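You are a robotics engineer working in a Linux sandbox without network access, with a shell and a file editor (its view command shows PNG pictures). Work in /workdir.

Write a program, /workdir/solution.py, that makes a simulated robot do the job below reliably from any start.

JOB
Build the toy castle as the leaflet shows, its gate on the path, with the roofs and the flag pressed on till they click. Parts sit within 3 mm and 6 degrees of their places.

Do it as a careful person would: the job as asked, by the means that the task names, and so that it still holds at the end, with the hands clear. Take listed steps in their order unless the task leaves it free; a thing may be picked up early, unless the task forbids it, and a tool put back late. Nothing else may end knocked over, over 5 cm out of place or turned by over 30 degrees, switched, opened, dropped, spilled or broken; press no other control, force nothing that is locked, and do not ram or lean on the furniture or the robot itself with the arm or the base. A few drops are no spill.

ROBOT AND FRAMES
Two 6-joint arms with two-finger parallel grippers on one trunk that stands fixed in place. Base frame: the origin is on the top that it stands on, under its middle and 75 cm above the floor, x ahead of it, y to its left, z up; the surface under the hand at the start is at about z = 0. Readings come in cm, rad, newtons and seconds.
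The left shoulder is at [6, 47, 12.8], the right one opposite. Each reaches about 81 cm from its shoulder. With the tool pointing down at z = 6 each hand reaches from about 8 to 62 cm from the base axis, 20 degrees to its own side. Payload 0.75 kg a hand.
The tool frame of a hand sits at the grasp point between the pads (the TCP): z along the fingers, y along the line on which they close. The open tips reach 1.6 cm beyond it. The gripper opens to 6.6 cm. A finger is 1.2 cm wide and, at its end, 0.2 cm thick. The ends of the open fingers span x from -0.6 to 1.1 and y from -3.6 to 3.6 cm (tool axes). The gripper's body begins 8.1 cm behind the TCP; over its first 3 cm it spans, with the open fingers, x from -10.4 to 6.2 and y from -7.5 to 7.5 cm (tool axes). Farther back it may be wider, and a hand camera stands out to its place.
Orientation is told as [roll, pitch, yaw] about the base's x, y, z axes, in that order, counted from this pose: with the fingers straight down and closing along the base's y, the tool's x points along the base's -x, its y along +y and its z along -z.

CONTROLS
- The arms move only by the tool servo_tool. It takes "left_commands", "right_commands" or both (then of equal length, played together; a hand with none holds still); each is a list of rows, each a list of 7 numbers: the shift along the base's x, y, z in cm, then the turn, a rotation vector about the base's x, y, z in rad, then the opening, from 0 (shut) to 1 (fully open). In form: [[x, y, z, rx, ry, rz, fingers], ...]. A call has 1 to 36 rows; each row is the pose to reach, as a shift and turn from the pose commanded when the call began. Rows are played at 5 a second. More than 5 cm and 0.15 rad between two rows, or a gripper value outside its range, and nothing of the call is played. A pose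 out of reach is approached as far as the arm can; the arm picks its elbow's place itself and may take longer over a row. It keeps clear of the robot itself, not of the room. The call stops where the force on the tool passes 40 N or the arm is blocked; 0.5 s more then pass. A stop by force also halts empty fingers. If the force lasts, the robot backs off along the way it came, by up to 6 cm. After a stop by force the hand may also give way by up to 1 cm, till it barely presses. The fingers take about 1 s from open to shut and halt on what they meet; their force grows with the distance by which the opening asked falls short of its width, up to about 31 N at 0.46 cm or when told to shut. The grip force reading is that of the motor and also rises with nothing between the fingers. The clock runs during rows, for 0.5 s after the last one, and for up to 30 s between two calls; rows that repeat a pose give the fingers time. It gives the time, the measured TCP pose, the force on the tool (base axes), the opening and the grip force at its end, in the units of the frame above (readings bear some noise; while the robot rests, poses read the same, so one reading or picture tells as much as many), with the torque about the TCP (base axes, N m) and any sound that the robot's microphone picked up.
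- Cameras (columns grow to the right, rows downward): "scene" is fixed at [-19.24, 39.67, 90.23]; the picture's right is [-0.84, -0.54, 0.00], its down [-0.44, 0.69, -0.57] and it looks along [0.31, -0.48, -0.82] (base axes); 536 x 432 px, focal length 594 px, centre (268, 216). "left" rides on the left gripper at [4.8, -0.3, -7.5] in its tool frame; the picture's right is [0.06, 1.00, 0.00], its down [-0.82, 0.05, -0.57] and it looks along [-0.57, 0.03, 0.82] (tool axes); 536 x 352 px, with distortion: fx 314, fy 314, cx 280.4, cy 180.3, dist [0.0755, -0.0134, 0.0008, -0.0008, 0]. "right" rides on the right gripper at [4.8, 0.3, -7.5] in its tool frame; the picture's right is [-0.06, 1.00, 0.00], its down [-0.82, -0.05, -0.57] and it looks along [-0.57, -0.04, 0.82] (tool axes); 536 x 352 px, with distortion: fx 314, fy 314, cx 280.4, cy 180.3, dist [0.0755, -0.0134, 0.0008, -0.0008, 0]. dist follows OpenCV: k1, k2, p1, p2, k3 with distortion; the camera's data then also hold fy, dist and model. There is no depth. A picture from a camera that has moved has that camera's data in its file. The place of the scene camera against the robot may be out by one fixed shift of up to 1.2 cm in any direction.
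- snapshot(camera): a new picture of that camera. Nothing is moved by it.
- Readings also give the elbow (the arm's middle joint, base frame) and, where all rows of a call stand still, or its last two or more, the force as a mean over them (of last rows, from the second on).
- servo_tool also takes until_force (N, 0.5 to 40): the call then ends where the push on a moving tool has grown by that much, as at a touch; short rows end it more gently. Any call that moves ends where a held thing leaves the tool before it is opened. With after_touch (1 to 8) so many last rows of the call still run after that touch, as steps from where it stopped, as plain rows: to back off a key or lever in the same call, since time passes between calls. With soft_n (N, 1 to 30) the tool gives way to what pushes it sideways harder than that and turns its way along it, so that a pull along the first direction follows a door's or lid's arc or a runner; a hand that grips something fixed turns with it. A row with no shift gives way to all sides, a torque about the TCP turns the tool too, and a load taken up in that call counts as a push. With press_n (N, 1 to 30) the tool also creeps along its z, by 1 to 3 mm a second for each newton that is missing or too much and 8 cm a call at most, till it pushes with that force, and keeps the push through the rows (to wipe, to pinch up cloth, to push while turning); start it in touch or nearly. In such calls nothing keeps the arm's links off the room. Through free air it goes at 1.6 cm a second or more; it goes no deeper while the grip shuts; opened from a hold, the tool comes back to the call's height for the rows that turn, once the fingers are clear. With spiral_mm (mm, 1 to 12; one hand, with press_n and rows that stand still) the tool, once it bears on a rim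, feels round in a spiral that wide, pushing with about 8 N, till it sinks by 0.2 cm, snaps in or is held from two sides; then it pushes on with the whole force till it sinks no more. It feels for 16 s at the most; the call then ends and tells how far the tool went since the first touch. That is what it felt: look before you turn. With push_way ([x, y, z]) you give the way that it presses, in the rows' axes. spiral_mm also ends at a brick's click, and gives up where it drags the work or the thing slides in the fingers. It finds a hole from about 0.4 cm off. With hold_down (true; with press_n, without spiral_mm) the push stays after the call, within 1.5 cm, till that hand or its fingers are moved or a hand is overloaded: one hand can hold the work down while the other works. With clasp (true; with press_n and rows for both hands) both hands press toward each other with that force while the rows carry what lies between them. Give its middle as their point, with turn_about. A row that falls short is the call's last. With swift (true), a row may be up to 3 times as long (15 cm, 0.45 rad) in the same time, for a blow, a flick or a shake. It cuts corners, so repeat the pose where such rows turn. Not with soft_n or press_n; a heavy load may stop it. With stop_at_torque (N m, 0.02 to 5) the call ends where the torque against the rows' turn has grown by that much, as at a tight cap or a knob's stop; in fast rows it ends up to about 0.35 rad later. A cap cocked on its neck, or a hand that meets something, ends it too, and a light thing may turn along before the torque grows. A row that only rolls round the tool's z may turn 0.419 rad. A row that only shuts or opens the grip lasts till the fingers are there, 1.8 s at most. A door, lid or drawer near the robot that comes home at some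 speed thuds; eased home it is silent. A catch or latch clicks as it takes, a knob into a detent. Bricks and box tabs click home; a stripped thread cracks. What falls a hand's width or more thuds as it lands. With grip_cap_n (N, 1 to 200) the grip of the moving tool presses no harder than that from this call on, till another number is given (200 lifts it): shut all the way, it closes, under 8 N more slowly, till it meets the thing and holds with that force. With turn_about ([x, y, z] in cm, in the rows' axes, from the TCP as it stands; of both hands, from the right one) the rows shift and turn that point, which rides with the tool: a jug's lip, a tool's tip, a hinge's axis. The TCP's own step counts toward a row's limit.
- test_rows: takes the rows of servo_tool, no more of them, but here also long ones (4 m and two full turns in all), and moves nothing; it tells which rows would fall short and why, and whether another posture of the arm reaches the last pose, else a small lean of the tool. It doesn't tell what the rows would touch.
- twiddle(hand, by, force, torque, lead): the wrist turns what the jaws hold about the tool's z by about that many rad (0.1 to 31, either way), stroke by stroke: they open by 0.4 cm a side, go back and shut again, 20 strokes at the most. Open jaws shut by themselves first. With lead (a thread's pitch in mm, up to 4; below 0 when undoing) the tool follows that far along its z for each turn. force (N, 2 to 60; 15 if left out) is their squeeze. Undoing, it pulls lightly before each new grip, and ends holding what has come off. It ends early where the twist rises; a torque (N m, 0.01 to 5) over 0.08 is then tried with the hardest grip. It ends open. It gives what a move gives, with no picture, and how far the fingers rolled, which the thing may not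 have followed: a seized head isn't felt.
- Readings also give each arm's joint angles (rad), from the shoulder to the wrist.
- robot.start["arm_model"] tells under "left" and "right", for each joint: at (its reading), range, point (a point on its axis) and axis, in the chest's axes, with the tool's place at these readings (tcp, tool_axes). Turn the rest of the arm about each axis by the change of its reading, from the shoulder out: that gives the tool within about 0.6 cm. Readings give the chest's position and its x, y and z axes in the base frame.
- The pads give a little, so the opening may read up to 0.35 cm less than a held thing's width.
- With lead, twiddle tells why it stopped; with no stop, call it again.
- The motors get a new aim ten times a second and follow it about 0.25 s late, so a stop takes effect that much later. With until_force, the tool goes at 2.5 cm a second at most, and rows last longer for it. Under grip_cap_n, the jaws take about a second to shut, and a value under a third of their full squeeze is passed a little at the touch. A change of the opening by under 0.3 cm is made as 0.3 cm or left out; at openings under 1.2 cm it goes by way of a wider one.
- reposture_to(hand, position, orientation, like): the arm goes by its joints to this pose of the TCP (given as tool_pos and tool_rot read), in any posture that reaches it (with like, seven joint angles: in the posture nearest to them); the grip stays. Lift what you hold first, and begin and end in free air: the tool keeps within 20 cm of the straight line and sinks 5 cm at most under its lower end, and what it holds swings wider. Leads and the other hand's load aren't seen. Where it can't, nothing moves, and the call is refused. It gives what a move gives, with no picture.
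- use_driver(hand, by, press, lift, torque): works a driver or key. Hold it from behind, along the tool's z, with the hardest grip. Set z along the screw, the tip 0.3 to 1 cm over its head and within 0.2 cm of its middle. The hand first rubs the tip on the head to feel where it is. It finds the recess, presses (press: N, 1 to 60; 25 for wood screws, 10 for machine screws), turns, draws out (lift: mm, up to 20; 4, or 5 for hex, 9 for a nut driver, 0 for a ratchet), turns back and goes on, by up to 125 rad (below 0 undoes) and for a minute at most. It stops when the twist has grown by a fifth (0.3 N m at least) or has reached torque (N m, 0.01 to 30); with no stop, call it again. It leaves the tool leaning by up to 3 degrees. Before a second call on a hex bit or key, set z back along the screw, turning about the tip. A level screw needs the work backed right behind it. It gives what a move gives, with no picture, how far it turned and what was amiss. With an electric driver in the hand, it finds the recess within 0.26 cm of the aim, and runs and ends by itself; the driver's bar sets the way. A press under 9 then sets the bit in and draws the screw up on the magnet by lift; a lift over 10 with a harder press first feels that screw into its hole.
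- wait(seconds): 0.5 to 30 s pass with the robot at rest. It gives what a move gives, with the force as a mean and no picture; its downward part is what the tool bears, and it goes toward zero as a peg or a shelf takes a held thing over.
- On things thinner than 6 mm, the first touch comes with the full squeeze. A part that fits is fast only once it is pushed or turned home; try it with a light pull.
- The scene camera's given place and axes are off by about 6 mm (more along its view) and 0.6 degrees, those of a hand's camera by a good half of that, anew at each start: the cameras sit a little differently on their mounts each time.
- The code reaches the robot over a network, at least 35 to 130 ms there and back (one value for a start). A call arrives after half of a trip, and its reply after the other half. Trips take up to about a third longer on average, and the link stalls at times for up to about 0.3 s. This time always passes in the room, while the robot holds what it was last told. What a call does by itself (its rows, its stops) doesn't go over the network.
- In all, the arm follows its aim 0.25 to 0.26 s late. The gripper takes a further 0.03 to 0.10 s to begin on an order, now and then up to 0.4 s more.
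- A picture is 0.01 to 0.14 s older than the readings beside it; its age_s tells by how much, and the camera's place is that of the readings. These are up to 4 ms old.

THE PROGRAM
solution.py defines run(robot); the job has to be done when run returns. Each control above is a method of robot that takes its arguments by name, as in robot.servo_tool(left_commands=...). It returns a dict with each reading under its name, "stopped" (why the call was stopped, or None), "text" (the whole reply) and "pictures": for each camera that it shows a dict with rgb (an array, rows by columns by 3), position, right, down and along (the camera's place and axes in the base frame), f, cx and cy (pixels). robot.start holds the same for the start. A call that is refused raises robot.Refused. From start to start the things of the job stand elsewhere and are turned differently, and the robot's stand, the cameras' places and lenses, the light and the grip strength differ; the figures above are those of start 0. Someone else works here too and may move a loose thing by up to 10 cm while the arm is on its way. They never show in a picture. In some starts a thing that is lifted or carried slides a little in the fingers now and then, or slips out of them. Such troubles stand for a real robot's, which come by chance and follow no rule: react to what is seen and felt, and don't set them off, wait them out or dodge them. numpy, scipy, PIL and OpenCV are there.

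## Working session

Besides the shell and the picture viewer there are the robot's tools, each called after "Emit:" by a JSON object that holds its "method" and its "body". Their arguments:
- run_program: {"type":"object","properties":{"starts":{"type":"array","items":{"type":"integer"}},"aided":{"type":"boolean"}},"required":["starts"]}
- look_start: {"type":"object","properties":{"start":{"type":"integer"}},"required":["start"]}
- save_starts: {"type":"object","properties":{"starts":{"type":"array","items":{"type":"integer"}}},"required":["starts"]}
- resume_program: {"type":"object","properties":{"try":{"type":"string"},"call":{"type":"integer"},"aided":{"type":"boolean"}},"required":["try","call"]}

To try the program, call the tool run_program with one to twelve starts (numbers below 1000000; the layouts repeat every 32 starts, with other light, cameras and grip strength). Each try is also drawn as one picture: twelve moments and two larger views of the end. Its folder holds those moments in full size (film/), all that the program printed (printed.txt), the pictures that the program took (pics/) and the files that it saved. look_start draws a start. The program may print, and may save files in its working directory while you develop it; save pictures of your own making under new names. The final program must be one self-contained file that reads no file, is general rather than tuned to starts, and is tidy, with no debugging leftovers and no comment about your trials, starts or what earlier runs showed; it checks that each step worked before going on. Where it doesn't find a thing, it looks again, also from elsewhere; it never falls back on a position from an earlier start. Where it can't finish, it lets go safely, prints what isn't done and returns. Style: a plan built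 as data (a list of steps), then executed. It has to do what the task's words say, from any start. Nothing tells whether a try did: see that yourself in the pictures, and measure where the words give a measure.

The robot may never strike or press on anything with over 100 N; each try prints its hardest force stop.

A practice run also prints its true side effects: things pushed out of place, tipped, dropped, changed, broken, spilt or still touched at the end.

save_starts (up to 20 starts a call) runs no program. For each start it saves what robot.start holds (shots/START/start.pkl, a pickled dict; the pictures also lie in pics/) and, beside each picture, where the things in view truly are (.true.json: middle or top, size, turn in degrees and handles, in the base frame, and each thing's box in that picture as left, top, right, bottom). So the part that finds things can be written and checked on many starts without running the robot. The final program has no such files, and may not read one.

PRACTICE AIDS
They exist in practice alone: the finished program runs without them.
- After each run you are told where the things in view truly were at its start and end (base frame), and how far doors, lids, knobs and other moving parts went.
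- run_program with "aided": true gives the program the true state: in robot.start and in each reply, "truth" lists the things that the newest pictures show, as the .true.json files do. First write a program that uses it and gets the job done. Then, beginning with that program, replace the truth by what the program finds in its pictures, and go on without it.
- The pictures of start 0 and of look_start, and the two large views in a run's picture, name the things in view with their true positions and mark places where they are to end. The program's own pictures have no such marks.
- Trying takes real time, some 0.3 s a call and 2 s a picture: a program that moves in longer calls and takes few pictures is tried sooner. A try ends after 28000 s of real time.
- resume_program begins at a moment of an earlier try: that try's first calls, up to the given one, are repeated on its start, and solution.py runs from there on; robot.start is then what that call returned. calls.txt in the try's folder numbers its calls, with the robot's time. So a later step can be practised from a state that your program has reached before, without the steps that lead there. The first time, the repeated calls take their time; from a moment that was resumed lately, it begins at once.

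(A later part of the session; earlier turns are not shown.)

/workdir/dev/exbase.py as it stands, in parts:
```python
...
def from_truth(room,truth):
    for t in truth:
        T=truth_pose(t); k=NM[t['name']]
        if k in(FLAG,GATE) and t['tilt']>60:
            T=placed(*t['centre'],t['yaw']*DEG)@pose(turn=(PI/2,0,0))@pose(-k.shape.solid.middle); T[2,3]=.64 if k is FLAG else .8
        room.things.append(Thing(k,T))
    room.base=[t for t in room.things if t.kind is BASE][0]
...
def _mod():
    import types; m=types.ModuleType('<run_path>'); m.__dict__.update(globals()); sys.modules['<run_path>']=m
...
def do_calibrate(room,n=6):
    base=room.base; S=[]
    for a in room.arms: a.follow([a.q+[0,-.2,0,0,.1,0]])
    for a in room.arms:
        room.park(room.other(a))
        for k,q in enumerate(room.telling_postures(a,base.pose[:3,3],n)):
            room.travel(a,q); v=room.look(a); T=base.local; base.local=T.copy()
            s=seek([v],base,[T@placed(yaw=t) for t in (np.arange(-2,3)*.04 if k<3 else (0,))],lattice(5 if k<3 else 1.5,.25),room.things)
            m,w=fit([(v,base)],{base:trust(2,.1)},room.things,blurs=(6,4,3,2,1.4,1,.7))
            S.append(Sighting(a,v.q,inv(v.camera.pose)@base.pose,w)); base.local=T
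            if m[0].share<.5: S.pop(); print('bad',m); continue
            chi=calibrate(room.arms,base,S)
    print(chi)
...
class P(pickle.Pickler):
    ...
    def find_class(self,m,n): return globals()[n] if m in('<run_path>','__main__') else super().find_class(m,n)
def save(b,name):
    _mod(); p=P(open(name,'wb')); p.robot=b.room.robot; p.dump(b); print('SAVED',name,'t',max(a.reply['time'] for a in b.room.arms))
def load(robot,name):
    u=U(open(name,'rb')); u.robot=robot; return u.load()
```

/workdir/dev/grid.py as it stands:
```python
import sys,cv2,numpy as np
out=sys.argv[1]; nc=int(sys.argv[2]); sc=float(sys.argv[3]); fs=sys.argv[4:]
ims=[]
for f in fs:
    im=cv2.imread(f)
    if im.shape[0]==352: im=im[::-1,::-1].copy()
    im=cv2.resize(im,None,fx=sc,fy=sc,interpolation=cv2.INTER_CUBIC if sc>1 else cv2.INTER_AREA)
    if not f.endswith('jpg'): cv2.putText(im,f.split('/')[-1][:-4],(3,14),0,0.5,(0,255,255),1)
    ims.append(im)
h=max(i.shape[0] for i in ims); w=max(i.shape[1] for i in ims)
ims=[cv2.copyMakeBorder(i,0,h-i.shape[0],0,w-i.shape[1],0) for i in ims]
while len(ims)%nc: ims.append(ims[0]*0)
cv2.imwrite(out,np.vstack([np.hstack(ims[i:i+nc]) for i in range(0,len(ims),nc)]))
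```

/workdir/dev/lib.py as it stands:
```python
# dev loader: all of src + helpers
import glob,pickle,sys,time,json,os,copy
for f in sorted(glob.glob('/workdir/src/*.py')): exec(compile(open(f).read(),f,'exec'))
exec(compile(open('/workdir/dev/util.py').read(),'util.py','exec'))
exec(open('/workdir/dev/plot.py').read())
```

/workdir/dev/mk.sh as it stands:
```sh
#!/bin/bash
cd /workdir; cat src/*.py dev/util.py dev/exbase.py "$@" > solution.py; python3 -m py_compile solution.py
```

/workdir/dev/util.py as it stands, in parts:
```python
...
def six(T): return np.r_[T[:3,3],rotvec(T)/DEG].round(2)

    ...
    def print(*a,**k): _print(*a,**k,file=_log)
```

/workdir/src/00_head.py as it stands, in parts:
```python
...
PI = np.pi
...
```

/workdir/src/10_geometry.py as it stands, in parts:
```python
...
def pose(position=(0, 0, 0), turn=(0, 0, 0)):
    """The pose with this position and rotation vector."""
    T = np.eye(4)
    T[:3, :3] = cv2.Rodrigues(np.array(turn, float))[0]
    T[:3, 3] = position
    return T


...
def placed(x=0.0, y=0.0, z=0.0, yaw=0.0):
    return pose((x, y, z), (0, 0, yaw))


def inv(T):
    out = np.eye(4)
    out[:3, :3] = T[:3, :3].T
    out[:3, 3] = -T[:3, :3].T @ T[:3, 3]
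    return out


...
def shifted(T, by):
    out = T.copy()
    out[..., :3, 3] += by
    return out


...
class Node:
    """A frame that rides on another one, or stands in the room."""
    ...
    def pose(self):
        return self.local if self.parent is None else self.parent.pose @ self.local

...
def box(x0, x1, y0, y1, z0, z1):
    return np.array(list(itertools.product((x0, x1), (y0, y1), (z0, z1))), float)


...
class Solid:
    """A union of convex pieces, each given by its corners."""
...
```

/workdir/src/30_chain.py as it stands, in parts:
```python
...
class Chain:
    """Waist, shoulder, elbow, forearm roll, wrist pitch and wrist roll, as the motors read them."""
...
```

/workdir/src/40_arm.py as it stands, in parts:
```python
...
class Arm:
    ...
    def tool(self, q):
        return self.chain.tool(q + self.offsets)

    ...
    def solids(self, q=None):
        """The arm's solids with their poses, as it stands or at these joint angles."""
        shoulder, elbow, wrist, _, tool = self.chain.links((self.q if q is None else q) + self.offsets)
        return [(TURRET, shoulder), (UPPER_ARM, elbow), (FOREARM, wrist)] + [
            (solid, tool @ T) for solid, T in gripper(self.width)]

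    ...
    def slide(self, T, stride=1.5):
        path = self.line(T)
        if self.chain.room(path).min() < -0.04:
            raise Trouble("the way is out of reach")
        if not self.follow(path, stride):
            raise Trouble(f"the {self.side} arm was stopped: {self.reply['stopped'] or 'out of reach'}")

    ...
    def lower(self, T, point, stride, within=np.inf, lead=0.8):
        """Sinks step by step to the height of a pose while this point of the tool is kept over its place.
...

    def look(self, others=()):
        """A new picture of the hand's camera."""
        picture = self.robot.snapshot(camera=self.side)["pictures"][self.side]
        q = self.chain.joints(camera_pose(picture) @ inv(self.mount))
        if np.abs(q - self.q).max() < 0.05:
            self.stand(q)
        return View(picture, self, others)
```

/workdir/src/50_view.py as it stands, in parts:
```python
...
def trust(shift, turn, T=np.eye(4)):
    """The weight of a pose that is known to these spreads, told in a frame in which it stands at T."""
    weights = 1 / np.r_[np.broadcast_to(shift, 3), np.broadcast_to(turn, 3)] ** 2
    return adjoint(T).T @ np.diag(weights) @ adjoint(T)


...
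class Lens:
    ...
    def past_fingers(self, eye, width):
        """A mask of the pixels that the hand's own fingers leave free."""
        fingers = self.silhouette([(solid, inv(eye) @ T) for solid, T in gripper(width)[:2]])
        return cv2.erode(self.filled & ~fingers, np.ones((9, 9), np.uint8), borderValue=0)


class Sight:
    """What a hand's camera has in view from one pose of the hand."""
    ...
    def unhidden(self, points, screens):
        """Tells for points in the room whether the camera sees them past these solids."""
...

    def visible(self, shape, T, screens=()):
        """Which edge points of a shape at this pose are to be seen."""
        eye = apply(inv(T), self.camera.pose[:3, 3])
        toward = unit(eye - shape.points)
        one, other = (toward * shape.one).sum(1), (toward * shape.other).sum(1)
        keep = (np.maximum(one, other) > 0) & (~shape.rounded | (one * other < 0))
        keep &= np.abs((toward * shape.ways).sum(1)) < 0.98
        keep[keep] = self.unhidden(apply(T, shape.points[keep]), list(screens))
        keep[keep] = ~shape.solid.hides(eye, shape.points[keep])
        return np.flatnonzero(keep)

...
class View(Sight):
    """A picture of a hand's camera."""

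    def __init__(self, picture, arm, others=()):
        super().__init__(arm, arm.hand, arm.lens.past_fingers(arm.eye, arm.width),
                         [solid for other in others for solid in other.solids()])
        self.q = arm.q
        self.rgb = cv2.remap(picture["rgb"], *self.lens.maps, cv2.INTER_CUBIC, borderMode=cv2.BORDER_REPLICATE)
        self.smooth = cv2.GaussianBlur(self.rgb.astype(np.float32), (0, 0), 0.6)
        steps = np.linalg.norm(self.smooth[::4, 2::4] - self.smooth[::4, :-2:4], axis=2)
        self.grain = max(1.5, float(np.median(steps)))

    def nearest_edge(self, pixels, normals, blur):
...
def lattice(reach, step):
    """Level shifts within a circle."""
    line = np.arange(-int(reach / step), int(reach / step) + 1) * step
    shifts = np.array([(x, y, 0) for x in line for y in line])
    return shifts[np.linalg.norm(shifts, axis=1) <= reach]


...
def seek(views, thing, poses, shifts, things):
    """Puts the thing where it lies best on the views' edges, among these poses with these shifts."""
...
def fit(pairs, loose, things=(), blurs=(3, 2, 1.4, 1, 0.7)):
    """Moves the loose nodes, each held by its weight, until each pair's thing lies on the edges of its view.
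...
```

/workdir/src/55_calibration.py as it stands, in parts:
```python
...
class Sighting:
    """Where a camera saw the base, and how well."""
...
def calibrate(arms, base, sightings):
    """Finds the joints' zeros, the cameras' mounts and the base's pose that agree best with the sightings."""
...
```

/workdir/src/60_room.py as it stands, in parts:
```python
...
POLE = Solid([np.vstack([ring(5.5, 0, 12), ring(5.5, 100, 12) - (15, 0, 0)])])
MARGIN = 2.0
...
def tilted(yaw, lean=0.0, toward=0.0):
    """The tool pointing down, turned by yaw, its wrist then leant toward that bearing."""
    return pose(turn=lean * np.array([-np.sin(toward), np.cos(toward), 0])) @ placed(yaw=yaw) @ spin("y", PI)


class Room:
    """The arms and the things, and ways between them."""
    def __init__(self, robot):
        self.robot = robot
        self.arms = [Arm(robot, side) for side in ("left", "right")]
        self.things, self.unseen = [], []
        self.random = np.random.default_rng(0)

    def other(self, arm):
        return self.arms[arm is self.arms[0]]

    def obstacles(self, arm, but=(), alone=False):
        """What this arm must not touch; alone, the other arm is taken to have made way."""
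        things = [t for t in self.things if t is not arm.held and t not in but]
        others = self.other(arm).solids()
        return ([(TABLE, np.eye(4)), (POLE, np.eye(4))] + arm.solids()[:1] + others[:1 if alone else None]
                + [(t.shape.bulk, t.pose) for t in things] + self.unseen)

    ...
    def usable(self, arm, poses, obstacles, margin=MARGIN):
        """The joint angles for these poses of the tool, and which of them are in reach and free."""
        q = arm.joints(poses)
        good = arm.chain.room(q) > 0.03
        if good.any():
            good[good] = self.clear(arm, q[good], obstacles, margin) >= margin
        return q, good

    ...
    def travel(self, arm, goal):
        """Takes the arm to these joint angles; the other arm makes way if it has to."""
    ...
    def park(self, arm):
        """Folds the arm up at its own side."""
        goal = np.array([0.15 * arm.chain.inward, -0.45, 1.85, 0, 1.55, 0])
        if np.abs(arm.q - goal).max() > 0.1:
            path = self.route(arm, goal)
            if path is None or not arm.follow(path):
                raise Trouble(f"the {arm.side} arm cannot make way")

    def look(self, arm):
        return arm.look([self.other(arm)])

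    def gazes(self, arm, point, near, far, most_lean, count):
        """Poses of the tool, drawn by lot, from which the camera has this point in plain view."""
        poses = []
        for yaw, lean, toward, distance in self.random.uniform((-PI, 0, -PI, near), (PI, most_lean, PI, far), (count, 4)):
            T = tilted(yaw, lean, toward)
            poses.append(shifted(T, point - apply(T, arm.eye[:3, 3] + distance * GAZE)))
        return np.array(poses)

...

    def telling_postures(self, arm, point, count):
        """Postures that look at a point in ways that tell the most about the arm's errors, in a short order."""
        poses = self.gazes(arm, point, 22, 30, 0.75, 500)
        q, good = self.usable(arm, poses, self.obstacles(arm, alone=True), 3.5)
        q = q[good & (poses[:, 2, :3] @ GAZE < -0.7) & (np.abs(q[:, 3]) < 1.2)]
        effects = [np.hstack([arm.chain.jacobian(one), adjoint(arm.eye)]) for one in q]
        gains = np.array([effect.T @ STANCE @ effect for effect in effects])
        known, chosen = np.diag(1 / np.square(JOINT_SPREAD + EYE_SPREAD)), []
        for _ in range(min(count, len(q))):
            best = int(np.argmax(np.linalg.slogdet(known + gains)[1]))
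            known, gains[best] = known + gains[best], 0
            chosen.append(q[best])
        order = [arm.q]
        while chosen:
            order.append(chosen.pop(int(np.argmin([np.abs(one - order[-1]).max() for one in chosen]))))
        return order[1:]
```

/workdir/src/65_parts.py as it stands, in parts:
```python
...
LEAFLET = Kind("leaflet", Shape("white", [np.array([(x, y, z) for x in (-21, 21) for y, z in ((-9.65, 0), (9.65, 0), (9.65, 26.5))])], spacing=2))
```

```bash
cd /workdir; tail -12 runs/017_start4/log.txt| cut -c1-200; sed -n '/left wall/,$p' runs/017_start18/log.txt | cut -c1-150 | awk '/^      /{n++; if(n%2) next} {print}' | head -230
```

```text
   [8] t124 in hand Match(count=50, hits=45) [ 0.09  0.08 -0.32  1.   -0.    0.31]
  put 0.8 0.0
   [9] t127 in hand Match(count=51, hits=42) [-0.01  0.01  0.02 -0.56  0.42 -0.3 ]
set_in(arm, step, *way)
           ~~~~~~~~~~~^^^^^^^^^^^^^^^^^
  File "solution.py", line 1551, in set_in
    self.watch(arm, step, True)
    ~~~~~~~~~~^^^^^^^^^^^^^^^^^
  File "solution.py", line 1530, in watch
    raise Trouble("no place to watch from")
<run_path>.Trouble: no place to watch from

===== left wall
SAVED s3.pkl t 233.9
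  pick right 1.0 [ -0.25   0.     4.5  180.     0.     0.  ]
   [21] t244 face Match(count=126, hits=104) [-0.24  0.39  0.02  0.14  0.44 -0.05]
   gripped 0.48 0.6 [-0.02  0.11  0.01  0.04  0.18 -0.03] [ 1.7 -0.6  7.7] 
   [22] t255 in hand Match(count=51, hits=36) [-0.34  0.03  0.48  0.88 -3.49 -0.36]
  put 1.3 0.0
   [23] t258 in hand Match(count=53, hits=41) [ 0.17  0.02 -0.15 -1.05  0.43  0.33]
   [24] t262 watch [(65, 78), (130, 211), (127, 190), (123, 137), (43, 51), (6, 10), (0, 0), (51, 60)] [ 1.01  0.07  0.56  0.56 -3.07 -1.03]
       -0.4   0.4 z -11.2 b 0.0 F [11. 20.  4.] [-30.  18.  -1.] 
        0.4  -0.4 z   7.0 b 0.9 F [10. 20.  4.] [-4. -1.  7.] 
       -0.1  -0.7 z  -0.0 b 1.0 F [11. 21.  3.] [-5. -2.  6.] 
       -0.5  -0.6 z  10.7 b 0.6 F [ 4.  8. -1.] [-4. -2.  8.] 
       -0.8  -0.1 z  11.2 b 1.6 F [ 2.  2. -3.] [-2. -2.  8.] 
       -0.3   0.1 z  11.7 b 4.4 F [ 1.  1. -2.] [-1. -3.  7.] 
        0.9   1.7 z  11.7 b 6.8 F [ 6. 13.  2.] [ 7. -7.  6.] 
        0.2  -0.3 z   7.8 b 5.4 F [3. 7. 1.] [ 0. -4.  7.] 
        0.2  -0.4 z   8.0 b 7.9 F [ 6. 11.  2.] [ 0. -3.  7.] 
   blocked at (np.float64(0.33287918411602924), np.float64(0.038789839260893445))
   [26] t262 watch [(75, 92), (114, 190), (142, 180), (84, 97), (42, 51), (6, 6), (0, 0), (40, 46)] [ 0.14 -0.04  0.03 -0.01 -0.65 -0.33]
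   [28] t262 watch [(73, 92), (120, 193), (143, 184), (88, 99), (42, 51), (7, 8), (0, 0), (44, 48)] [-0.03 -0.05  0.03 -0.17  0.01  0.  ]
        0.1   0.1 z   9.8 b 0.1 F [ 5. 13.  0.] [0. 1. 2.] 
        0.4  -0.1 z   9.9 b 2.6 F [ 7. 16.  3.] [-1. -1. -1.] 
       -0.4  -0.7 z   6.9 b 1.0 F [ 4.  9. -0.] [-2.  3. -2.] 
       -0.3  -0.5 z   7.4 b 1.8 F [-1. -5. -5.] [-1.  2. -2.] 
        0.3   0.9 z   9.7 b 5.5 F [ 2.  6. -0.] [ 5. -0. -2.] 
        0.2   0.1 z   5.9 b 4.2 F [ 8. 18.  4.] [ 4.  0. -1.] 
       -0.0  -0.3 z   3.3 b 4.0 F [ 8. 17.  4.] [ 4.  0. -1.] 
        0.3   0.7 z   3.1 b 6.2 F [ 5. 12.  2.] [ 7. -1. -2.] 
   entered
        0.2  -0.0 z  58.0 b 1.7 F [ 7. 15.  4.] [ 8. -0. -2.] 
       -0.0  -0.3 z  52.8 b 8.6 F [-4. -8. -3.] [ 8. -4. -1.] 
        0.2   0.2 z  70.6 b 3.9 F [1. 0. 3.] [10. -5.  1.] 
        0.1   0.3 z  68.8 b 6.0 F [3. 5. 5.] [10. -5. -0.] 
   [30] t262 watch [(66, 80), (123, 181), (135, 167), (77, 88), (41, 52), (7, 7), (0, 0), (37, 43)] [-0.02 -0.03 -0.04 -0.1   0.28  0.08]
   seated [-0.05 -0.03  5.37 -0.63  0.72  0.08]
===== right wall
SAVED s4.pkl t 304.5
  pick right 0.8 [ -0.03   0.     4.54 178.46   0.   -23.49]
   [32] t313 face Match(count=127, hits=105) [-0.26  0.17  0.03  0.03  0.45 -0.08]
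   gripped 0.48 0.6 [-0.06  0.09  0.1   0.16  0.15 -0.06] [0.6 0.  4.8] 
   [33] t324 in hand Match(count=48, hits=33) [-0.28  0.04  0.39  1.71 -2.84 -0.02]
  put 0.1 0.0
   [34] t327 in hand Match(count=40, hits=34) [ 0.36  0.02 -0.45  0.27  2.13 -0.22]
   [35] t334 watch [(86, 97), (187, 188), (125, 148), (61, 70), (37, 43), (0, 0), (91, 128), (16, 19)] [-0.54  0.05  0.07  0.03  1.47 -1.48]
       -0.7  -0.5 z   0.1 b 0.0 F [10. 14.  3.] [-5.  7. -5.] 
       -0.3  -0.6 z  10.9 b 0.6 F [ 0.  2. -3.] [-3.  7. -5.] 
       -0.2  -0.3 z  11.5 b 1.7 F [-3. -4. -6.] [-2.  6. -5.] 
        0.2   0.1 z  12.1 b 4.7 F [-1. -0. -2.] [-1.  5. -5.] 
        1.3   1.5 z  12.9 b 7.8 F [8. 9. 3.] [ 7. -0. -6.] 
        0.1  -0.3 z   7.2 b 4.6 F [ 8. 12.  4.] [ 3.  3. -7.] 
       -0.0   0.1 z   6.1 b 5.9 F [ 7. 10.  4.] [ 5.  1. -7.] 
        0.1   0.2 z   5.1 b 7.3 F [ 7. 10.  4.] [ 6. -0. -7.] 
       -0.2  -0.4 z   2.2 b 6.8 F [ 7. 11.  2.] [ 6.  0. -7.] 
        0.4   0.5 z   2.6 b 9.5 F [7. 9. 3.] [11. -3. -8.] 
   blocked at (np.float64(-0.1920591496298556), np.float64(0.0675208174688386))
   [37] t334 watch [(80, 93), (170, 170), (121, 141), (65, 73), (33, 44), (0, 0), (75, 126), (32, 36)] [ 0.07  0.01 -0.04  0.05 -0.16 -0.28]
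   [39] t334 watch [(80, 98), (177, 178), (134, 154), (65, 72), (31, 43), (0, 0), (101, 131), (17, 19)] [ 0.03  0.04  0.02  0.05  0.03 -0.03]
       -0.4  -0.3 z   0.3 b 0.6 F [4. 4. 6.] [-4. -5.  1.] 
       -0.6  -0.3 z  10.3 b 0.0 F [-0. -2.  3.] [-4. -5.  1.] 
       -0.7  -0.2 z   8.8 b 0.0 F [-5. -8. -1.] [-6. -3.  1.] 
       -0.7   0.0 z   6.3 b 0.0 F [-6. -8. -1.] [-10.  -0.   1.] 
        1.0   0.0 z   6.7 b 0.8 F [-3. -4.  1.] [-7. -3.  0.] 
        1.4   1.2 z   6.8 b 2.3 F [3. 4. 5.] [-4. -5.  0.] 
       -0.3   0.4 z   3.0 b 0.0 F [5. 5. 5.] [-7. -2.  1.] 
       -0.7  -0.1 z   1.7 b 0.0 F [5. 4. 5.] [-9. -1.  1.] 
       -0.7  -0.2 z   1.4 b 0.1 F [-1. -2. -0.] [-9. -1.  1.] 
       -0.1  -0.6 z   1.1 b 1.0 F [-1. -0.  3.] [-9. -2.  2.] 
        0.1  -0.5 z   1.0 b 1.4 F [-3. -6.  1.] [-9. -1.  1.] 
        1.4   2.1 z  15.7 b 3.4 F [-0. -0.  4.] [-1. -5.  0.] 
       -0.7   0.1 z   6.2 b 1.9 F [2. 5. 5.] [-4.  0.  1.] 
       -0.1  -0.2 z   1.1 b 2.9 F [2. 3. 6.] [ 0. -1.  1.] 
       -0.2  -0.5 z   8.9 b 0.0 F [2. 2. 5.] [ 0. -1.  1.] 
       -0.3  -1.0 z   7.7 b 0.0 F [-2. -4.  2.] [-2. -0.  1.] 
       -0.4  -0.7 z   4.6 b 0.0 F [ -8. -11.  -2.] [-7.  3.  1.] 
       -0.0  -0.4 z   2.8 b 0.0 F [ -8. -13.  -2.] [-10.   5.   1.] 
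        2.3   4.2 z   1.6 b 1.1 F [3. 4. 4.] [ 7. -4. -1.] 
   entered
       -0.3  -0.5 z  52.6 b 1.7 F [6. 8. 3.] [-1.  1. -1.] 
       -0.0   0.2 z  46.9 b 8.0 F [4. 5. 5.] [ 8. -5.  3.] 
       -0.3  -0.2 z  61.1 b 0.2 F [-3. -5.  1.] [ 6. -3. -4.] 
       -0.5  -0.7 z  56.9 b 0.0 F [-4. -6.  1.] [-2.  2. -3.] 
       -0.4  -0.8 z  51.9 b 0.0 F [-6. -9.  1.] [-9.  5. -3.] 
       -0.0   0.6 z  47.1 b 0.0 F [3. 6. 3.] [ 3. -0. -3.] 
       -0.1  -0.4 z  43.1 b 0.0 F [3. 6. 4.] [ 3. -3. -2.] 
       -0.1  -0.4 z  41.6 b 2.5 F [0. 1. 3.] [ 5. -4. -1.] 
        0.7   0.7 z  39.8 b 4.7 F [1. 2. 5.] [10. -8. -2.] 
        0.2  -0.3 z  35.3 b 4.2 F [1. 1. 5.] [ 2. -3.  1.] 
        0.3   0.2 z  31.3 b 4.3 F [1. 2. 4.] [-0. -2.  1.] 
       -0.0  -0.3 z  27.6 b 4.5 F [2. 3. 4.] [-0. -3.  1.] 
       -0.2  -0.1 z  23.6 b 4.5 F [1. 2. 5.] [-0. -4.  0.] 
       -0.2   0.0 z  19.8 b 4.7 F [3. 4. 5.] [ 0. -4.  0.] 
       -0.0   0.1 z  15.2 b 4.1 F [2. 3. 5.] [ 0. -3.  1.] 
        0.2   0.6 z  14.5 b 7.5 F [ 2.  3. 12.] [ 4. -6.  0.] 
   [41] t334 watch [(0, 2), (66, 72), (135, 152), (61, 69), (36, 40), (17, 18), (7, 17), (10, 21)] [-0.09 -0.06  0.02 -0.29 -0.08 -0.25]
   seated [ 0.06 -0.11  0.   -0.56 -0.41 -0.22]
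===== gate
SAVED s5.pkl t 416.0
  pick right 0.5 [ -0.03   0.     5.64 178.46   0.   -23.49]
   [43] t428 face Match(count=156, hits=141) [ 0.19  0.21 -0.01 -0.03  0.12  0.34]
   gripped 1.53 1.6 [-0.05  0.11  0.09 -0.14  0.11 -0.34] [-2.3 -1.4  3.1] 
   [44] t439 in hand Match(count=80, hits=63) [ 0.11  0.1  -0.14  0.24 -0.01  0.13]
  put 0.1 0.0
   [45] t442 in hand Match(count=81, hits=66) [ 0.02 -0.   -0.02  0.06 -0.   -0.02]
   [46] t447 watch [(133, 156), (120, 167), (154, 172), (51, 57), (71, 80), (17, 18), (0, 0), (29, 39)] [ 0.09 -0.06  0.09 -0.58 -0.58  0.63]
       -0.8  -1.4 z   0.1 b 0.0 F [3. 4. 5.] [-8.  7.  3.] 
       -0.1  -0.8 z   9.0 b 0.1 F [-2. -2.  1.] [-5.  4. -0.] 
        0.0  -0.6 z   9.0 b 0.5 F [-5. -8. -0.] [-5.  4. -2.] 
        1.5   1.9 z   7.1 b 0.3 F [ 1. -1.  4.] [ 0.  0. -4.] 
        0.5   1.7 z   4.9 b 0.0 F [ 8. 11. 11.] [ 0.  2. -5.] 
       -2.1  -2.1 z   1.8 b 0.0 F [5. 9. 3.] [-2.  5.  2.] 
       -0.6  -0.6 z   3.6 b 2.1 F [-10. -13.  -4.] [2. 2. 1.] 
        0.1   0.4 z   2.7 b 2.6 F [ -9. -12.  -4.] [1. 3. 1.] 
        0.5   1.0 z   2.7 b 5.0 F [-2. -2.  2.] [3. 3. 0.] 
        1.0   0.2 z  -0.8 b 3.9 F [2. 5. 4.] [4. 1. 0.] 
   entered
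        0.9  -0.6 z  53.2 b 3.8 F [2. 3. 6.] [ 8. -3. -1.] 
       -0.4  -0.2 z  41.3 b 3.9 F [2. 1. 6.] [ 9. -5. -2.] 
       -0.9  -0.4 z  29.5 b 4.1 F [2. 2. 5.] [ 9. -5.  1.] 
       -0.2   0.5 z  17.8 b 4.5 F [2. 2. 6.] [ 8. -4.  3.] 
       -0.5   0.1 z   5.2 b 3.8 F [1. 3. 5.] [ 8. -2.  3.] 
       -0.1  -0.3 z  -0.0 b 3.9 F [1. 3. 5.] [ 9. -2.  4.] 
        0.2  -0.2 z  15.2 b 1.9 F [ 0.  0. 11.] [8. 0. 1.] 
        0.4   0.4 z  15.1 b 5.8 F [-3. -9. 12.] [12.  1.  1.] 
   [48] t447 watch [(10, 16), (89, 135), (82, 104), (51, 56), (66, 77), (46, 64), (6, 10), (23, 37)] [-0.04 -0.12 -0.04 -0.33  0.35  0.3 ]
   seated [-0.05  0.08 -0.02  0.23  0.39  0.15]
===== portcullis
SAVED s6.pkl t 481.4
  pick right 1.3 [ -0.25   0.     7.6  180.     0.     0.  ]
   [50] t490 face Match(count=111, hits=82) [-0.14  0.19  0.04 -0.06  0.03  0.53]
       -1.8  -0.7 z   0.0 b 0.0 F [-1. -1.  4.] [-4.  1.  2.] 
   gripped 0.2 0.3 [-0.02  0.1   0.02  0.15  0.06  0.18] [-1.7 -0.7  4.5] 
   [51] t501 in hand Match(count=77, hits=55) [-0.13  0.02  0.75 -1.28  5.38  0.91]
  put 0.0 0.0
   [52] t504 in hand Match(count=79, hits=57) [-0.21  0.    0.59  0.57  3.03  0.51]
   [53] t510 watch [(36, 101), (105, 119), (60, 94), (51, 80), (49, 50), (32, 44)] [-0.76 -0.12 -0.3  -0.83  3.76 -0.17]
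       -0.1  -0.4 z  13.7 b 4.6 F [-4. -8. -5.] [11. -1. -1.] 
   blocked at (np.float64(1.3386214544547013), np.float64(0.14575512061271476))
   [55] t510 watch [(57, 106), (103, 118), (68, 93), (51, 76), (64, 76), (36, 45)] [-0.77  0.02 -0.2  -0.02  3.62 -0.03]
   [57] t510 watch [(50, 108), (105, 121), (64, 94), (46, 69), (39, 42), (38, 55)] [-0.16  0.09  0.1   0.49  0.79  0.04]
       -1.4  -3.8 z  -2.4 b 0.0 F [ -6. -12.  -4.] [-6.  4.  0.] 
        0.2  -0.4 z   6.9 b 0.3 F [ -6. -15.  -5.] [-9.  5. -1.] 
       -0.1   0.7 z   6.5 b 2.2 F [-3. -8. -1.] [-9.  5. -1.] 
       -0.1   0.7 z   6.2 b 2.4 F [-1. -0.  3.] [-9.  5. -1.] 
        0.3   0.7 z   4.8 b 1.4 F [2. 6. 5.] [-9.  4. -1.] 
       -0.6  -0.9 z  -1.4 b 0.0 F [ 4. 11.  4.] [-13.   5.  -0.] 
   entered
        0.2  -0.3 z  33.4 b 2.7 F [ 4. 13.  4.] [-2.  3.  1.] 
        0.3   0.0 z  24.3 b 5.6 F [ 4. 10.  5.] [ 5.  1. -0.] 
        0.1  -0.0 z  15.5 b 8.8 F [4. 7. 3.] [11. -2.  0.] 
       -0.2  -1.6 z  32.8 b 3.3 F [ -3. -10.  -2.] [ 5. -0. -1.] 
       -0.6  -0.2 z  27.4 b 1.8 F [ -6. -14.  -2.] [-3.  3. -1.] 
        0.3   1.6 z  26.3 b 4.7 F [-2. -4.  5.] [ 2.  1. -2.] 
        0.1   0.8 z  20.1 b 2.5 F [2. 6. 4.] [ 3. -1. -1.] 
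       -0.0   0.0 z  15.6 b 2.0 F [1. 5. 4.] [ 5. -2.  0.] 
       -0.1  -0.2 z  13.3 b 3.7 F [2. 6. 4.] [ 6. -3.  0.] 
        0.2   0.3 z  11.3 b 5.8 F [1. 3. 6.] [ 9. -4.  0.] 
   [59] t510 watch [(10, 28), (65, 77), (60, 92), (10, 21), (31, 36), (33, 50)] [ 0.12 -0.1   0.16 -0.39 -0.96 -0.28]
   seated [ 0.07  0.09 -0.36  0.26 -0.66 -0.25]
===== left roof
SAVED s7.pkl t 546.6
  pick left 8.1 [   0.97   -0.      1.67   -0.   -150.     -0.  ]
   [61] t556 face Match(count=120, hits=60) [ 0.09  0.08  0.1   0.26 -0.07  0.34]
       -0.2   2.0 z  -0.7 b 0.0 F [0. 3. 6.] [ 9.  6. -5.] 
   gripped 5.13 5.2 [-0.01  0.14  0.07 -0.55  0.33 -0.08] [-1.7  4.2  3.2] 
   [62] t566 in hand Match(count=93, hits=35) [  0.54   0.02  -0.19  -0.45 -10.91   0.06]
  handover 7.1 [  0.71  -1.23  -0.03 -61.82  35.69 107.07] [ 36.95  10.26  24.6  -36.38 -59.44 -18.3 ]
   [63] t578 face Match(count=57, hits=31) [-0.26  0.47  0.92 -1.61  0.66  1.07]
        1.1   0.1 z   2.1 b 0.0 F [-14. -15.  -5.] [-3. -1. -3.] 
        1.0   0.4 z   2.4 b 0.7 F [3. 3. 3.] [-0. -2. -1.] 
   gripped 5.13 5.2 [-0.   -0.2  -0.01  0.48 -0.41 -0.07] [6.1 7.4 5.7] 
   [64] t590 in hand Match(count=52, hits=31) [-0.81  0.03 -0.54 -0.98  7.64  0.22]
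  handover 3.8 [   0.63   -0.      1.88   -0.   -165.     -0.  ] [ 37.19  10.42  25.75 -60.36 -19.72 -27.4 ]
   [65] t604 face Match(count=128, hits=48) [ 0.24 -0.02 -0.55  4.1  -4.51  1.48]
solution.py", line 1501, in pass_on
    self.face(taker, part, part.kind.grips.tools[k])
    ~~~~~~~~~^^^^^^^^^^^^^^^^^^^^^^^^^^^^^^^^^^^^^^^
  File "solution.py", line 1458, in face
    raise Trouble(f"the {part.kind.name} is not where it was")
<run_path>.Trouble: the dark roof is not where it was
```

```bash
cd /workdir/runs/017_start18; python3 ../../dev/grid.py ../../view/a.png 4 1 im02[1-5].jpg im05[0-4].jpg im06[1-5].jpg im044.jpg
```

```text
(no output)
```

View /workdir/view/a.png

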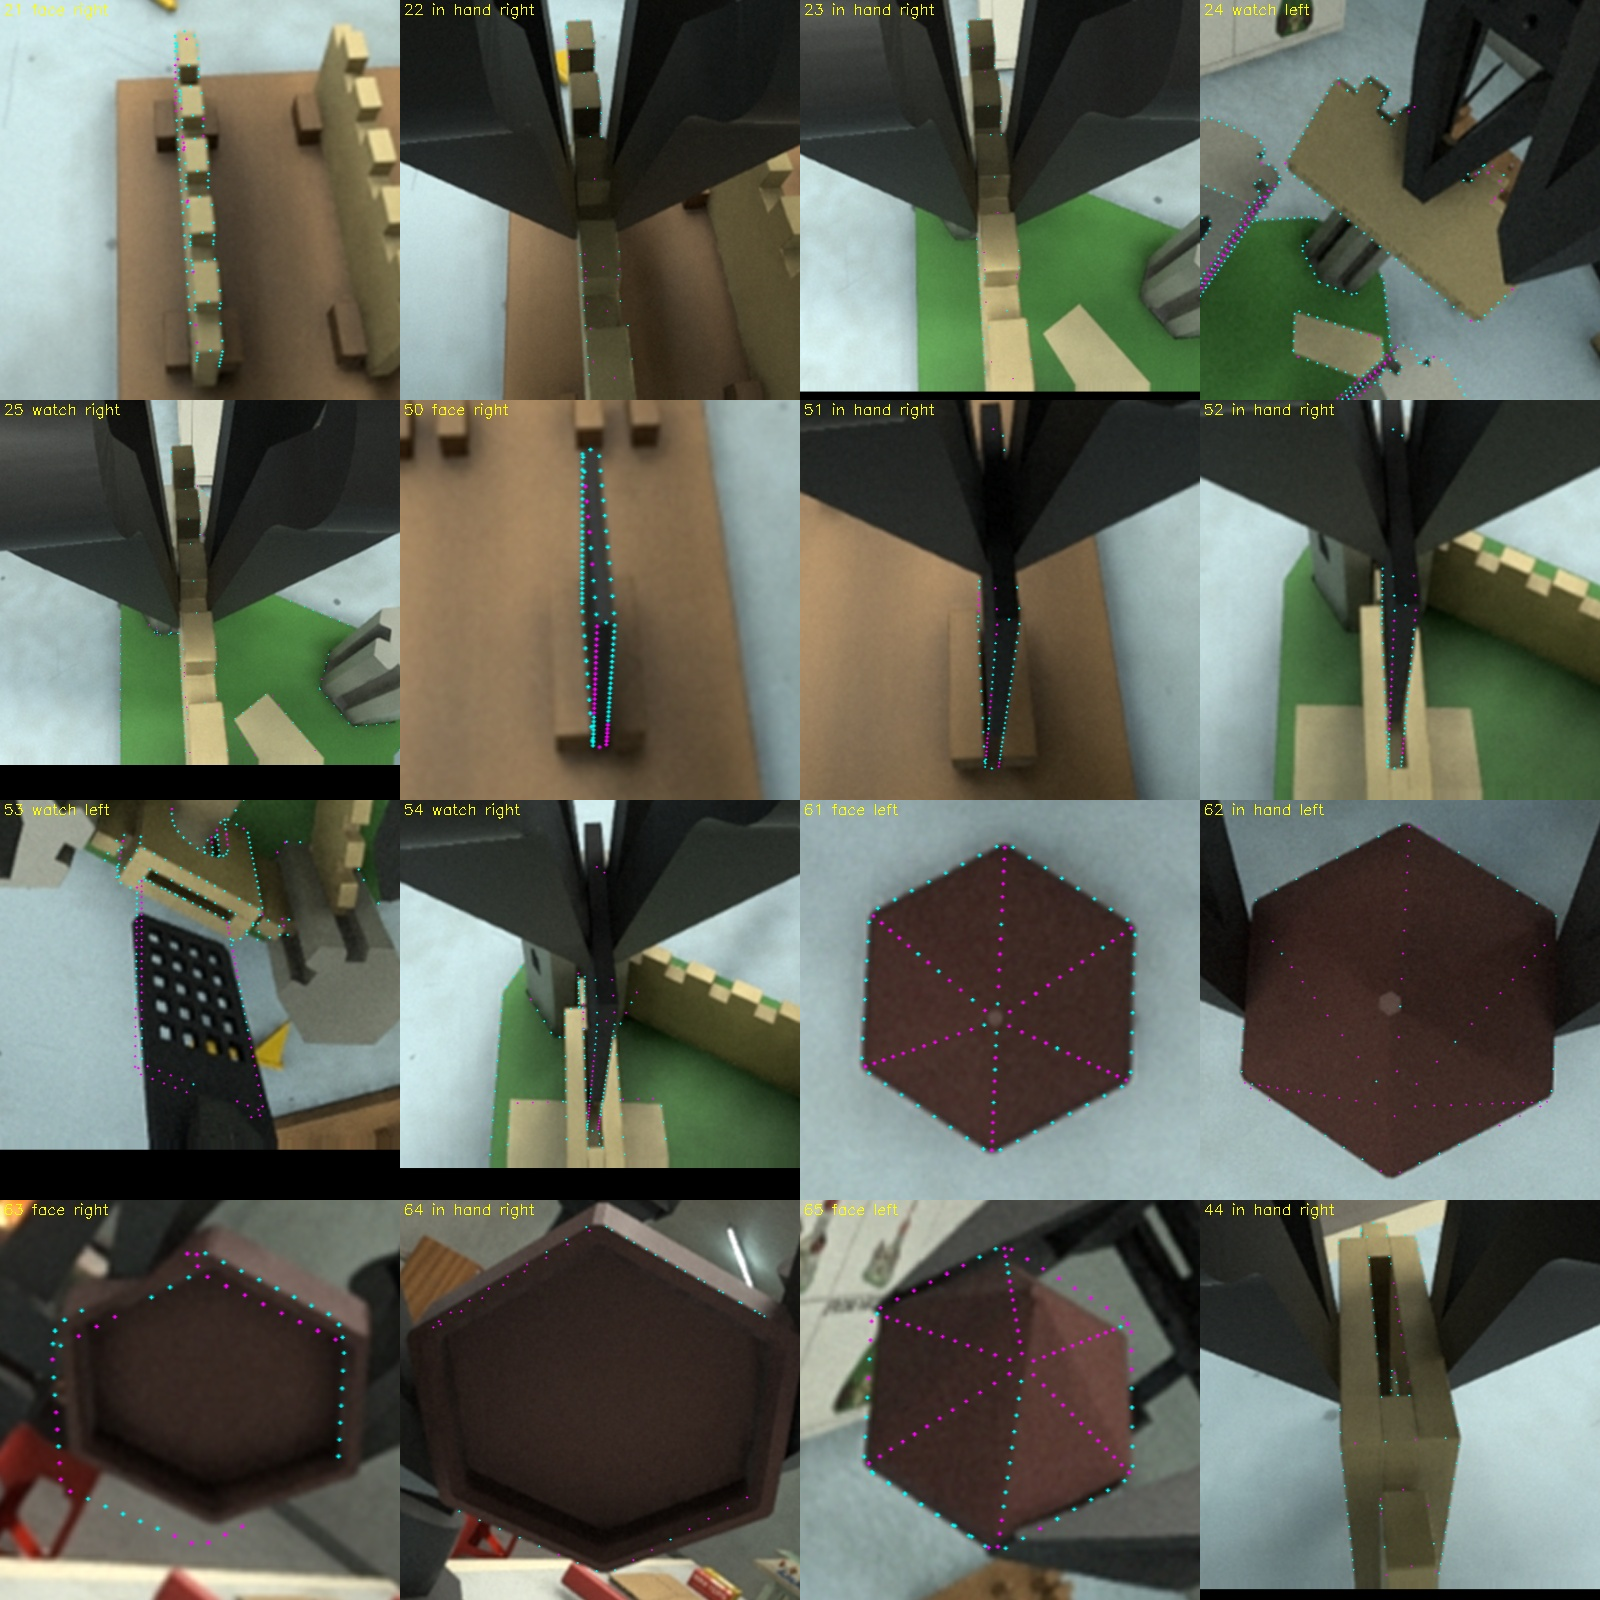

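```bash
cd /workdir
df -h . | tail -1; python3 dev/grid.py view/a.png 4 0.75 shots/{1,2,3,6,8,9,11,13,14,20,24,28}/pics/000_scene.png
```

```text
/dev/vda        252G  2.0G   80G   3% /
```

View /workdir/view/a.png

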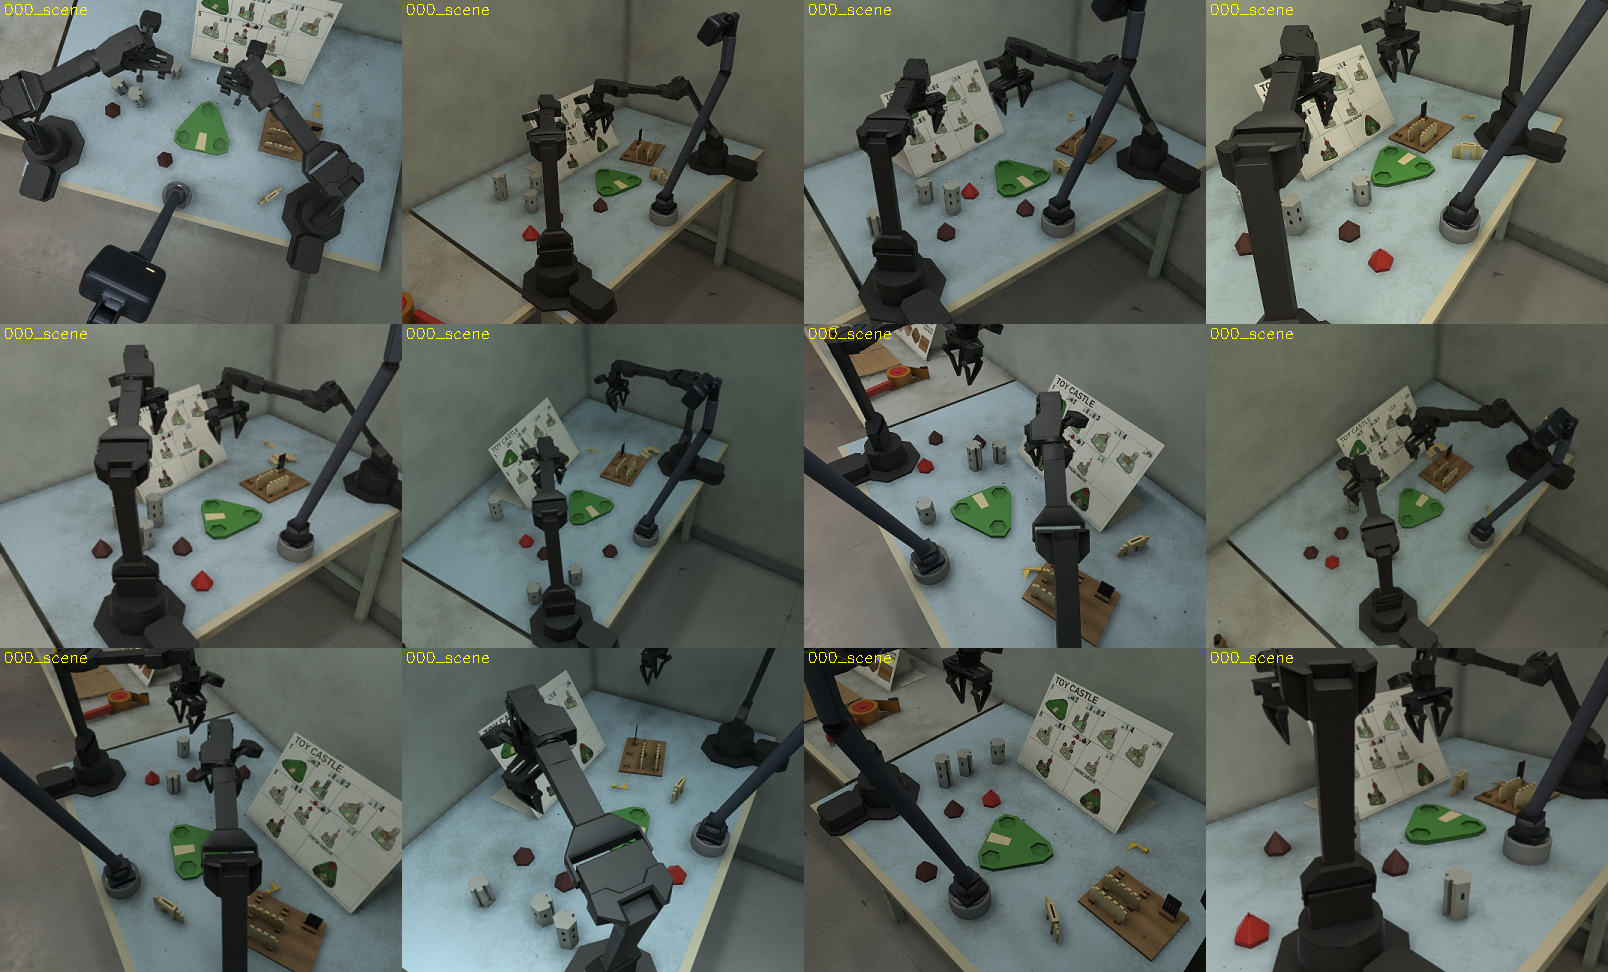

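```bash
cd /workdir; python3 - <<'E'
s=open('src/50_view.py').read()
s=s.replace('''    def __init__(self, picture, arm, others=()):
        super().__init__(arm, arm.hand, arm.lens.past_fingers(arm.eye, arm.width),
                         [solid for other in others for solid in other.solids()])
        self.q = arm.q
''','''    def __init__(self, picture, arm, screens):
        super().__init__(arm, arm.hand, arm.lens.past_fingers(arm.eye, arm.width), screens)
        self.q = arm.q
''')
s=s.replace('''        self.smooth = cv2.GaussianBlur(self.rgb.astype(np.float32), (0, 0), 0.6)
        steps = np.linalg.norm(self.smooth[::4, 2::4] - self.smooth[::4, :-2:4], axis=2)
        self.grain = max(1.5, float(np.median(steps)))
''','''
    def renew(self):
        """Takes up the arm's latest calibration."""
        self.hand.local, self.camera.local = self.arm.tool(self.q), self.arm.eye

    @cached_property
    def smooth(self):
        return cv2.GaussianBlur(self.rgb.astype(np.float32), (0, 0), 0.6)

    @cached_property
    def grain(self):
        return max(1.5, float(np.median(np.linalg.norm(self.smooth[::4, 2::4] - self.smooth[::4, :-2:4], axis=2))))
''')
open('src/50_view.py','w').write(s)
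s=open('src/40_arm.py').read()
s=s.replace("def look(self, others=()):","def look(self, screens):").replace("return View(picture, self, others)","return View(picture, self, screens + self.solids()[:2])")
open('src/40_arm.py','w').write(s)
s=open('src/60_room.py').read()
s=s.replace("return arm.look([self.other(arm)])","return arm.look(self.other(arm).solids() + [(POLE, np.eye(4))])")
s=s.replace('''    def gazes(self, arm, point, near, far, most_lean, count):
        """Poses of the tool, drawn by lot, from which the camera has this point in plain view."""
        poses = []
        for yaw, lean, toward, distance in self.random.uniform((-PI, 0, -PI, near), (PI, most_lean, PI, far), (count, 4)):
            T = tilted(yaw, lean, toward)
''','''    def gazes(self, arm, points, near, far, most_lean, count):
        """Poses of the tool, drawn by lot, from which the camera has one of these points in plain view."""
        poses = []
        for point in self.random.choice(np.reshape(points, (-1, 3)), count):
            yaw, lean, toward, distance = self.random.uniform((-PI, 0, -PI, near), (PI, most_lean, PI, far))
            T = tilted(yaw, lean, toward)
''')
s=s.replace('''    def telling_postures(self, arm, point, count):''','''    def widest_gaze(self, points, wishes, near, far):
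        """The arm and the joint angles from which the most is seen of these points, or None."""
        best = (0.0, None)
        for arm in self.arms:
            poses = self.gazes(arm, self.random.choice(points, 100, p=wishes / wishes.sum()), near, far, 0.7, 500)
            q, good = self.usable(arm, poses, self.obstacles(arm, alone=True), MARGIN + 0.5)
            valid = arm.lens.past_fingers(arm.eye, arm.width)
            screens = [(t.shape.bulk, t.pose) for t in self.things] + [(POLE, np.eye(4))]
            for k in np.flatnonzero(good & (np.abs(q[:, 3]) < 1.3))[:40] if not arm.held else ():
                sight = Sight(arm, Node(poses[k]), valid, arm.solids(q[k])[:2] + self.other(arm).solids()[:1])
                gain = wishes @ sight.coverage(points, screens, 1.2 * far) / (1 + np.abs(q[k] - arm.q).max() / 15)
                best = max(best, (gain, (arm, q[k])), key=lambda entry: entry[0])
        return best[1]

    def telling_postures(self, arm, point, near, far, count):''')
s=s.replace("poses = self.gazes(arm, point, 22, 30, 0.75, 500)","poses = self.gazes(arm, point, near, far, 0.75, 500)")
open('src/60_room.py','w').write(s)
s=open('src/50_view.py').read()
s=s.replace('''    def visible(self, shape''','''    def coverage(self, points, screens, reach):
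        """For points on the table, how well a part standing there would be seen, from 0 to 1."""
        plain = np.mean([self.unhidden(points + step, screens) for step in (2.5 * X, 2.5 * Y, 6 * Z, -1.8 * (X + Y))], axis=0)
        return plain ** 3 * np.minimum(reach / np.linalg.norm(points - self.camera.pose[:3, 3], axis=1), 1) ** 4

    def visible(self, shape''')
open('src/50_view.py','w').write(s)
s=open('dev/exbase.py').read()
s=s.replace("room.telling_postures(a,base.pose[:3,3],n)","room.telling_postures(a,base.pose[:3,3],22,30,n)")
s=s.replace('''def save(b,name):
    _mod(); p=P(open(name,'wb')); p.robot=b.room.robot; p.dump(b); print('SAVED',name,'t',max(a.reply['time'] for a in b.room.arms))''','''def save(b,name,robot=None):
    _mod(); p=P(open(name,'wb')); p.robot=robot or b.room.robot; p.dump(b)
View.__getstate__=lambda s:{k:v for k,v in s.__dict__.items() if k in('arm','hand','valid','screens','lens','camera','q','rgb','truth','tag','time')}''')
open('dev/exbase.py','w').write(s)
E
cat > dev/ex12.py <<'E'
def run(robot):
    room=Room(robot); from_truth(room,robot.start['truth']); leaf=[t for t in room.things if t.kind is LEAFLET]; base=room.base
    room.things=[base]; V=[]; S=[]
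    slab=lambda h:[(Solid([box(-80,120,-120,120,-5,h)]),np.eye(4))]
    pts=np.array([(x,y,0) for x in np.arange(-4,60,4.) for y in np.arange(-56,57,4.)])
    sh=np.array([a.chain.root[:2,3] for a in room.arms]); d=np.linalg.norm(pts[:,None,:2]-sh,axis=2).min(1); pts=pts[(d>13)&(d<58)&(np.linalg.norm(pts,axis=1)>7)]
    def look(a,q,tag):
        room.travel(a,q); v=room.look(a); v.tag=tag; V.append(v); return v
    for a in room.arms: a.slide(shifted(a.hand.pose,[-6,-8*a.chain.inward,12]),4)
    room.unseen=slab(27)
    for a in room.arms: room.park(a)
    look(*room.widest_gaze(pts,1/(1+(np.linalg.norm(pts-pts.mean(0),axis=1)/12)**4),42,55),'first')
    for near,far,n in((40,50,3),(24,32,5)):
        for a in room.arms:
            room.park(room.other(a))
            for k,q in enumerate(room.telling_postures(a,base.pose[:3,3],near,far,n)):
                v=look(a,q,f'cal{near}'); T=base.local; base.local=T.copy(); wide=near>30
                s=seek([v],base,[T@placed(yaw=t) for t in (np.arange(-3,4)*.04 if wide else (0,))],lattice(7 if wide else 1.5,.3),room.things)
                m,w=fit([(v,base)],{base:trust(2,.1)},room.things,blurs=(6,4,3,2,1.4,1,.7))
                S.append(Sighting(a,v.q,inv(v.camera.pose)@base.pose,w)); print(a.side,k,m,six(inv(T)@base.local)); base.local=T
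                if m[0].share<.5: S.pop(); continue
                chi=calibrate(room.arms,base,S)
        room.unseen=slab(11); room.things=[base]+leaf
    print(chi)
    for v in V: v.renew()
    scr=[(t.shape.bulk,t.pose) for t in room.things]; wish=np.ones(len(pts))
    for v in V: wish*=1-.8*v.coverage(pts,scr,38)
    for k in range(10):
        a,q=room.widest_gaze(pts,wish,27,34); room.park(room.other(a)); v=look(a,q,'sweep'); wish*=1-.8*v.coverage(pts,scr,38); print(a.side,wish.sum().round(1),(wish>.5).sum(),len(pts))
    save((room,V,S,robot.start['truth']),'survey.pkl',robot)
E
python3 - <<'E'
s=open('/workdir/src/60_room.py').read()
s=s.replace("goal = np.array([0.15 * arm.chain.inward, -0.45, 1.85, 0, 1.55, 0])","goal = np.array([0.15 * arm.chain.inward, -0.55, 1.75, 0, 1.6, 0])")
open('/workdir/src/60_room.py','w').write(s)
E
python3 - <<'E'
exec(open('/workdir/dev/lib.py').read())
ch=Chain(pickle.load(open('/workdir/shots/0/start.pkl','rb')),'right')
print(ch.tool(np.array([.15,-.55,1.75,0,1.6,0])),ch.room(np.array([.15,-.55,1.75,0,1.6,0])))
E
dev/mk.sh dev/ex12.py
```

```text
[[ -0.932  -0.149   0.331  29.756]
 [ -0.141   0.989   0.05  -43.417]
 [ -0.335   0.     -0.942  33.538]
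 [  0.      0.      0.      1.   ]] 0.11423750702773987
```

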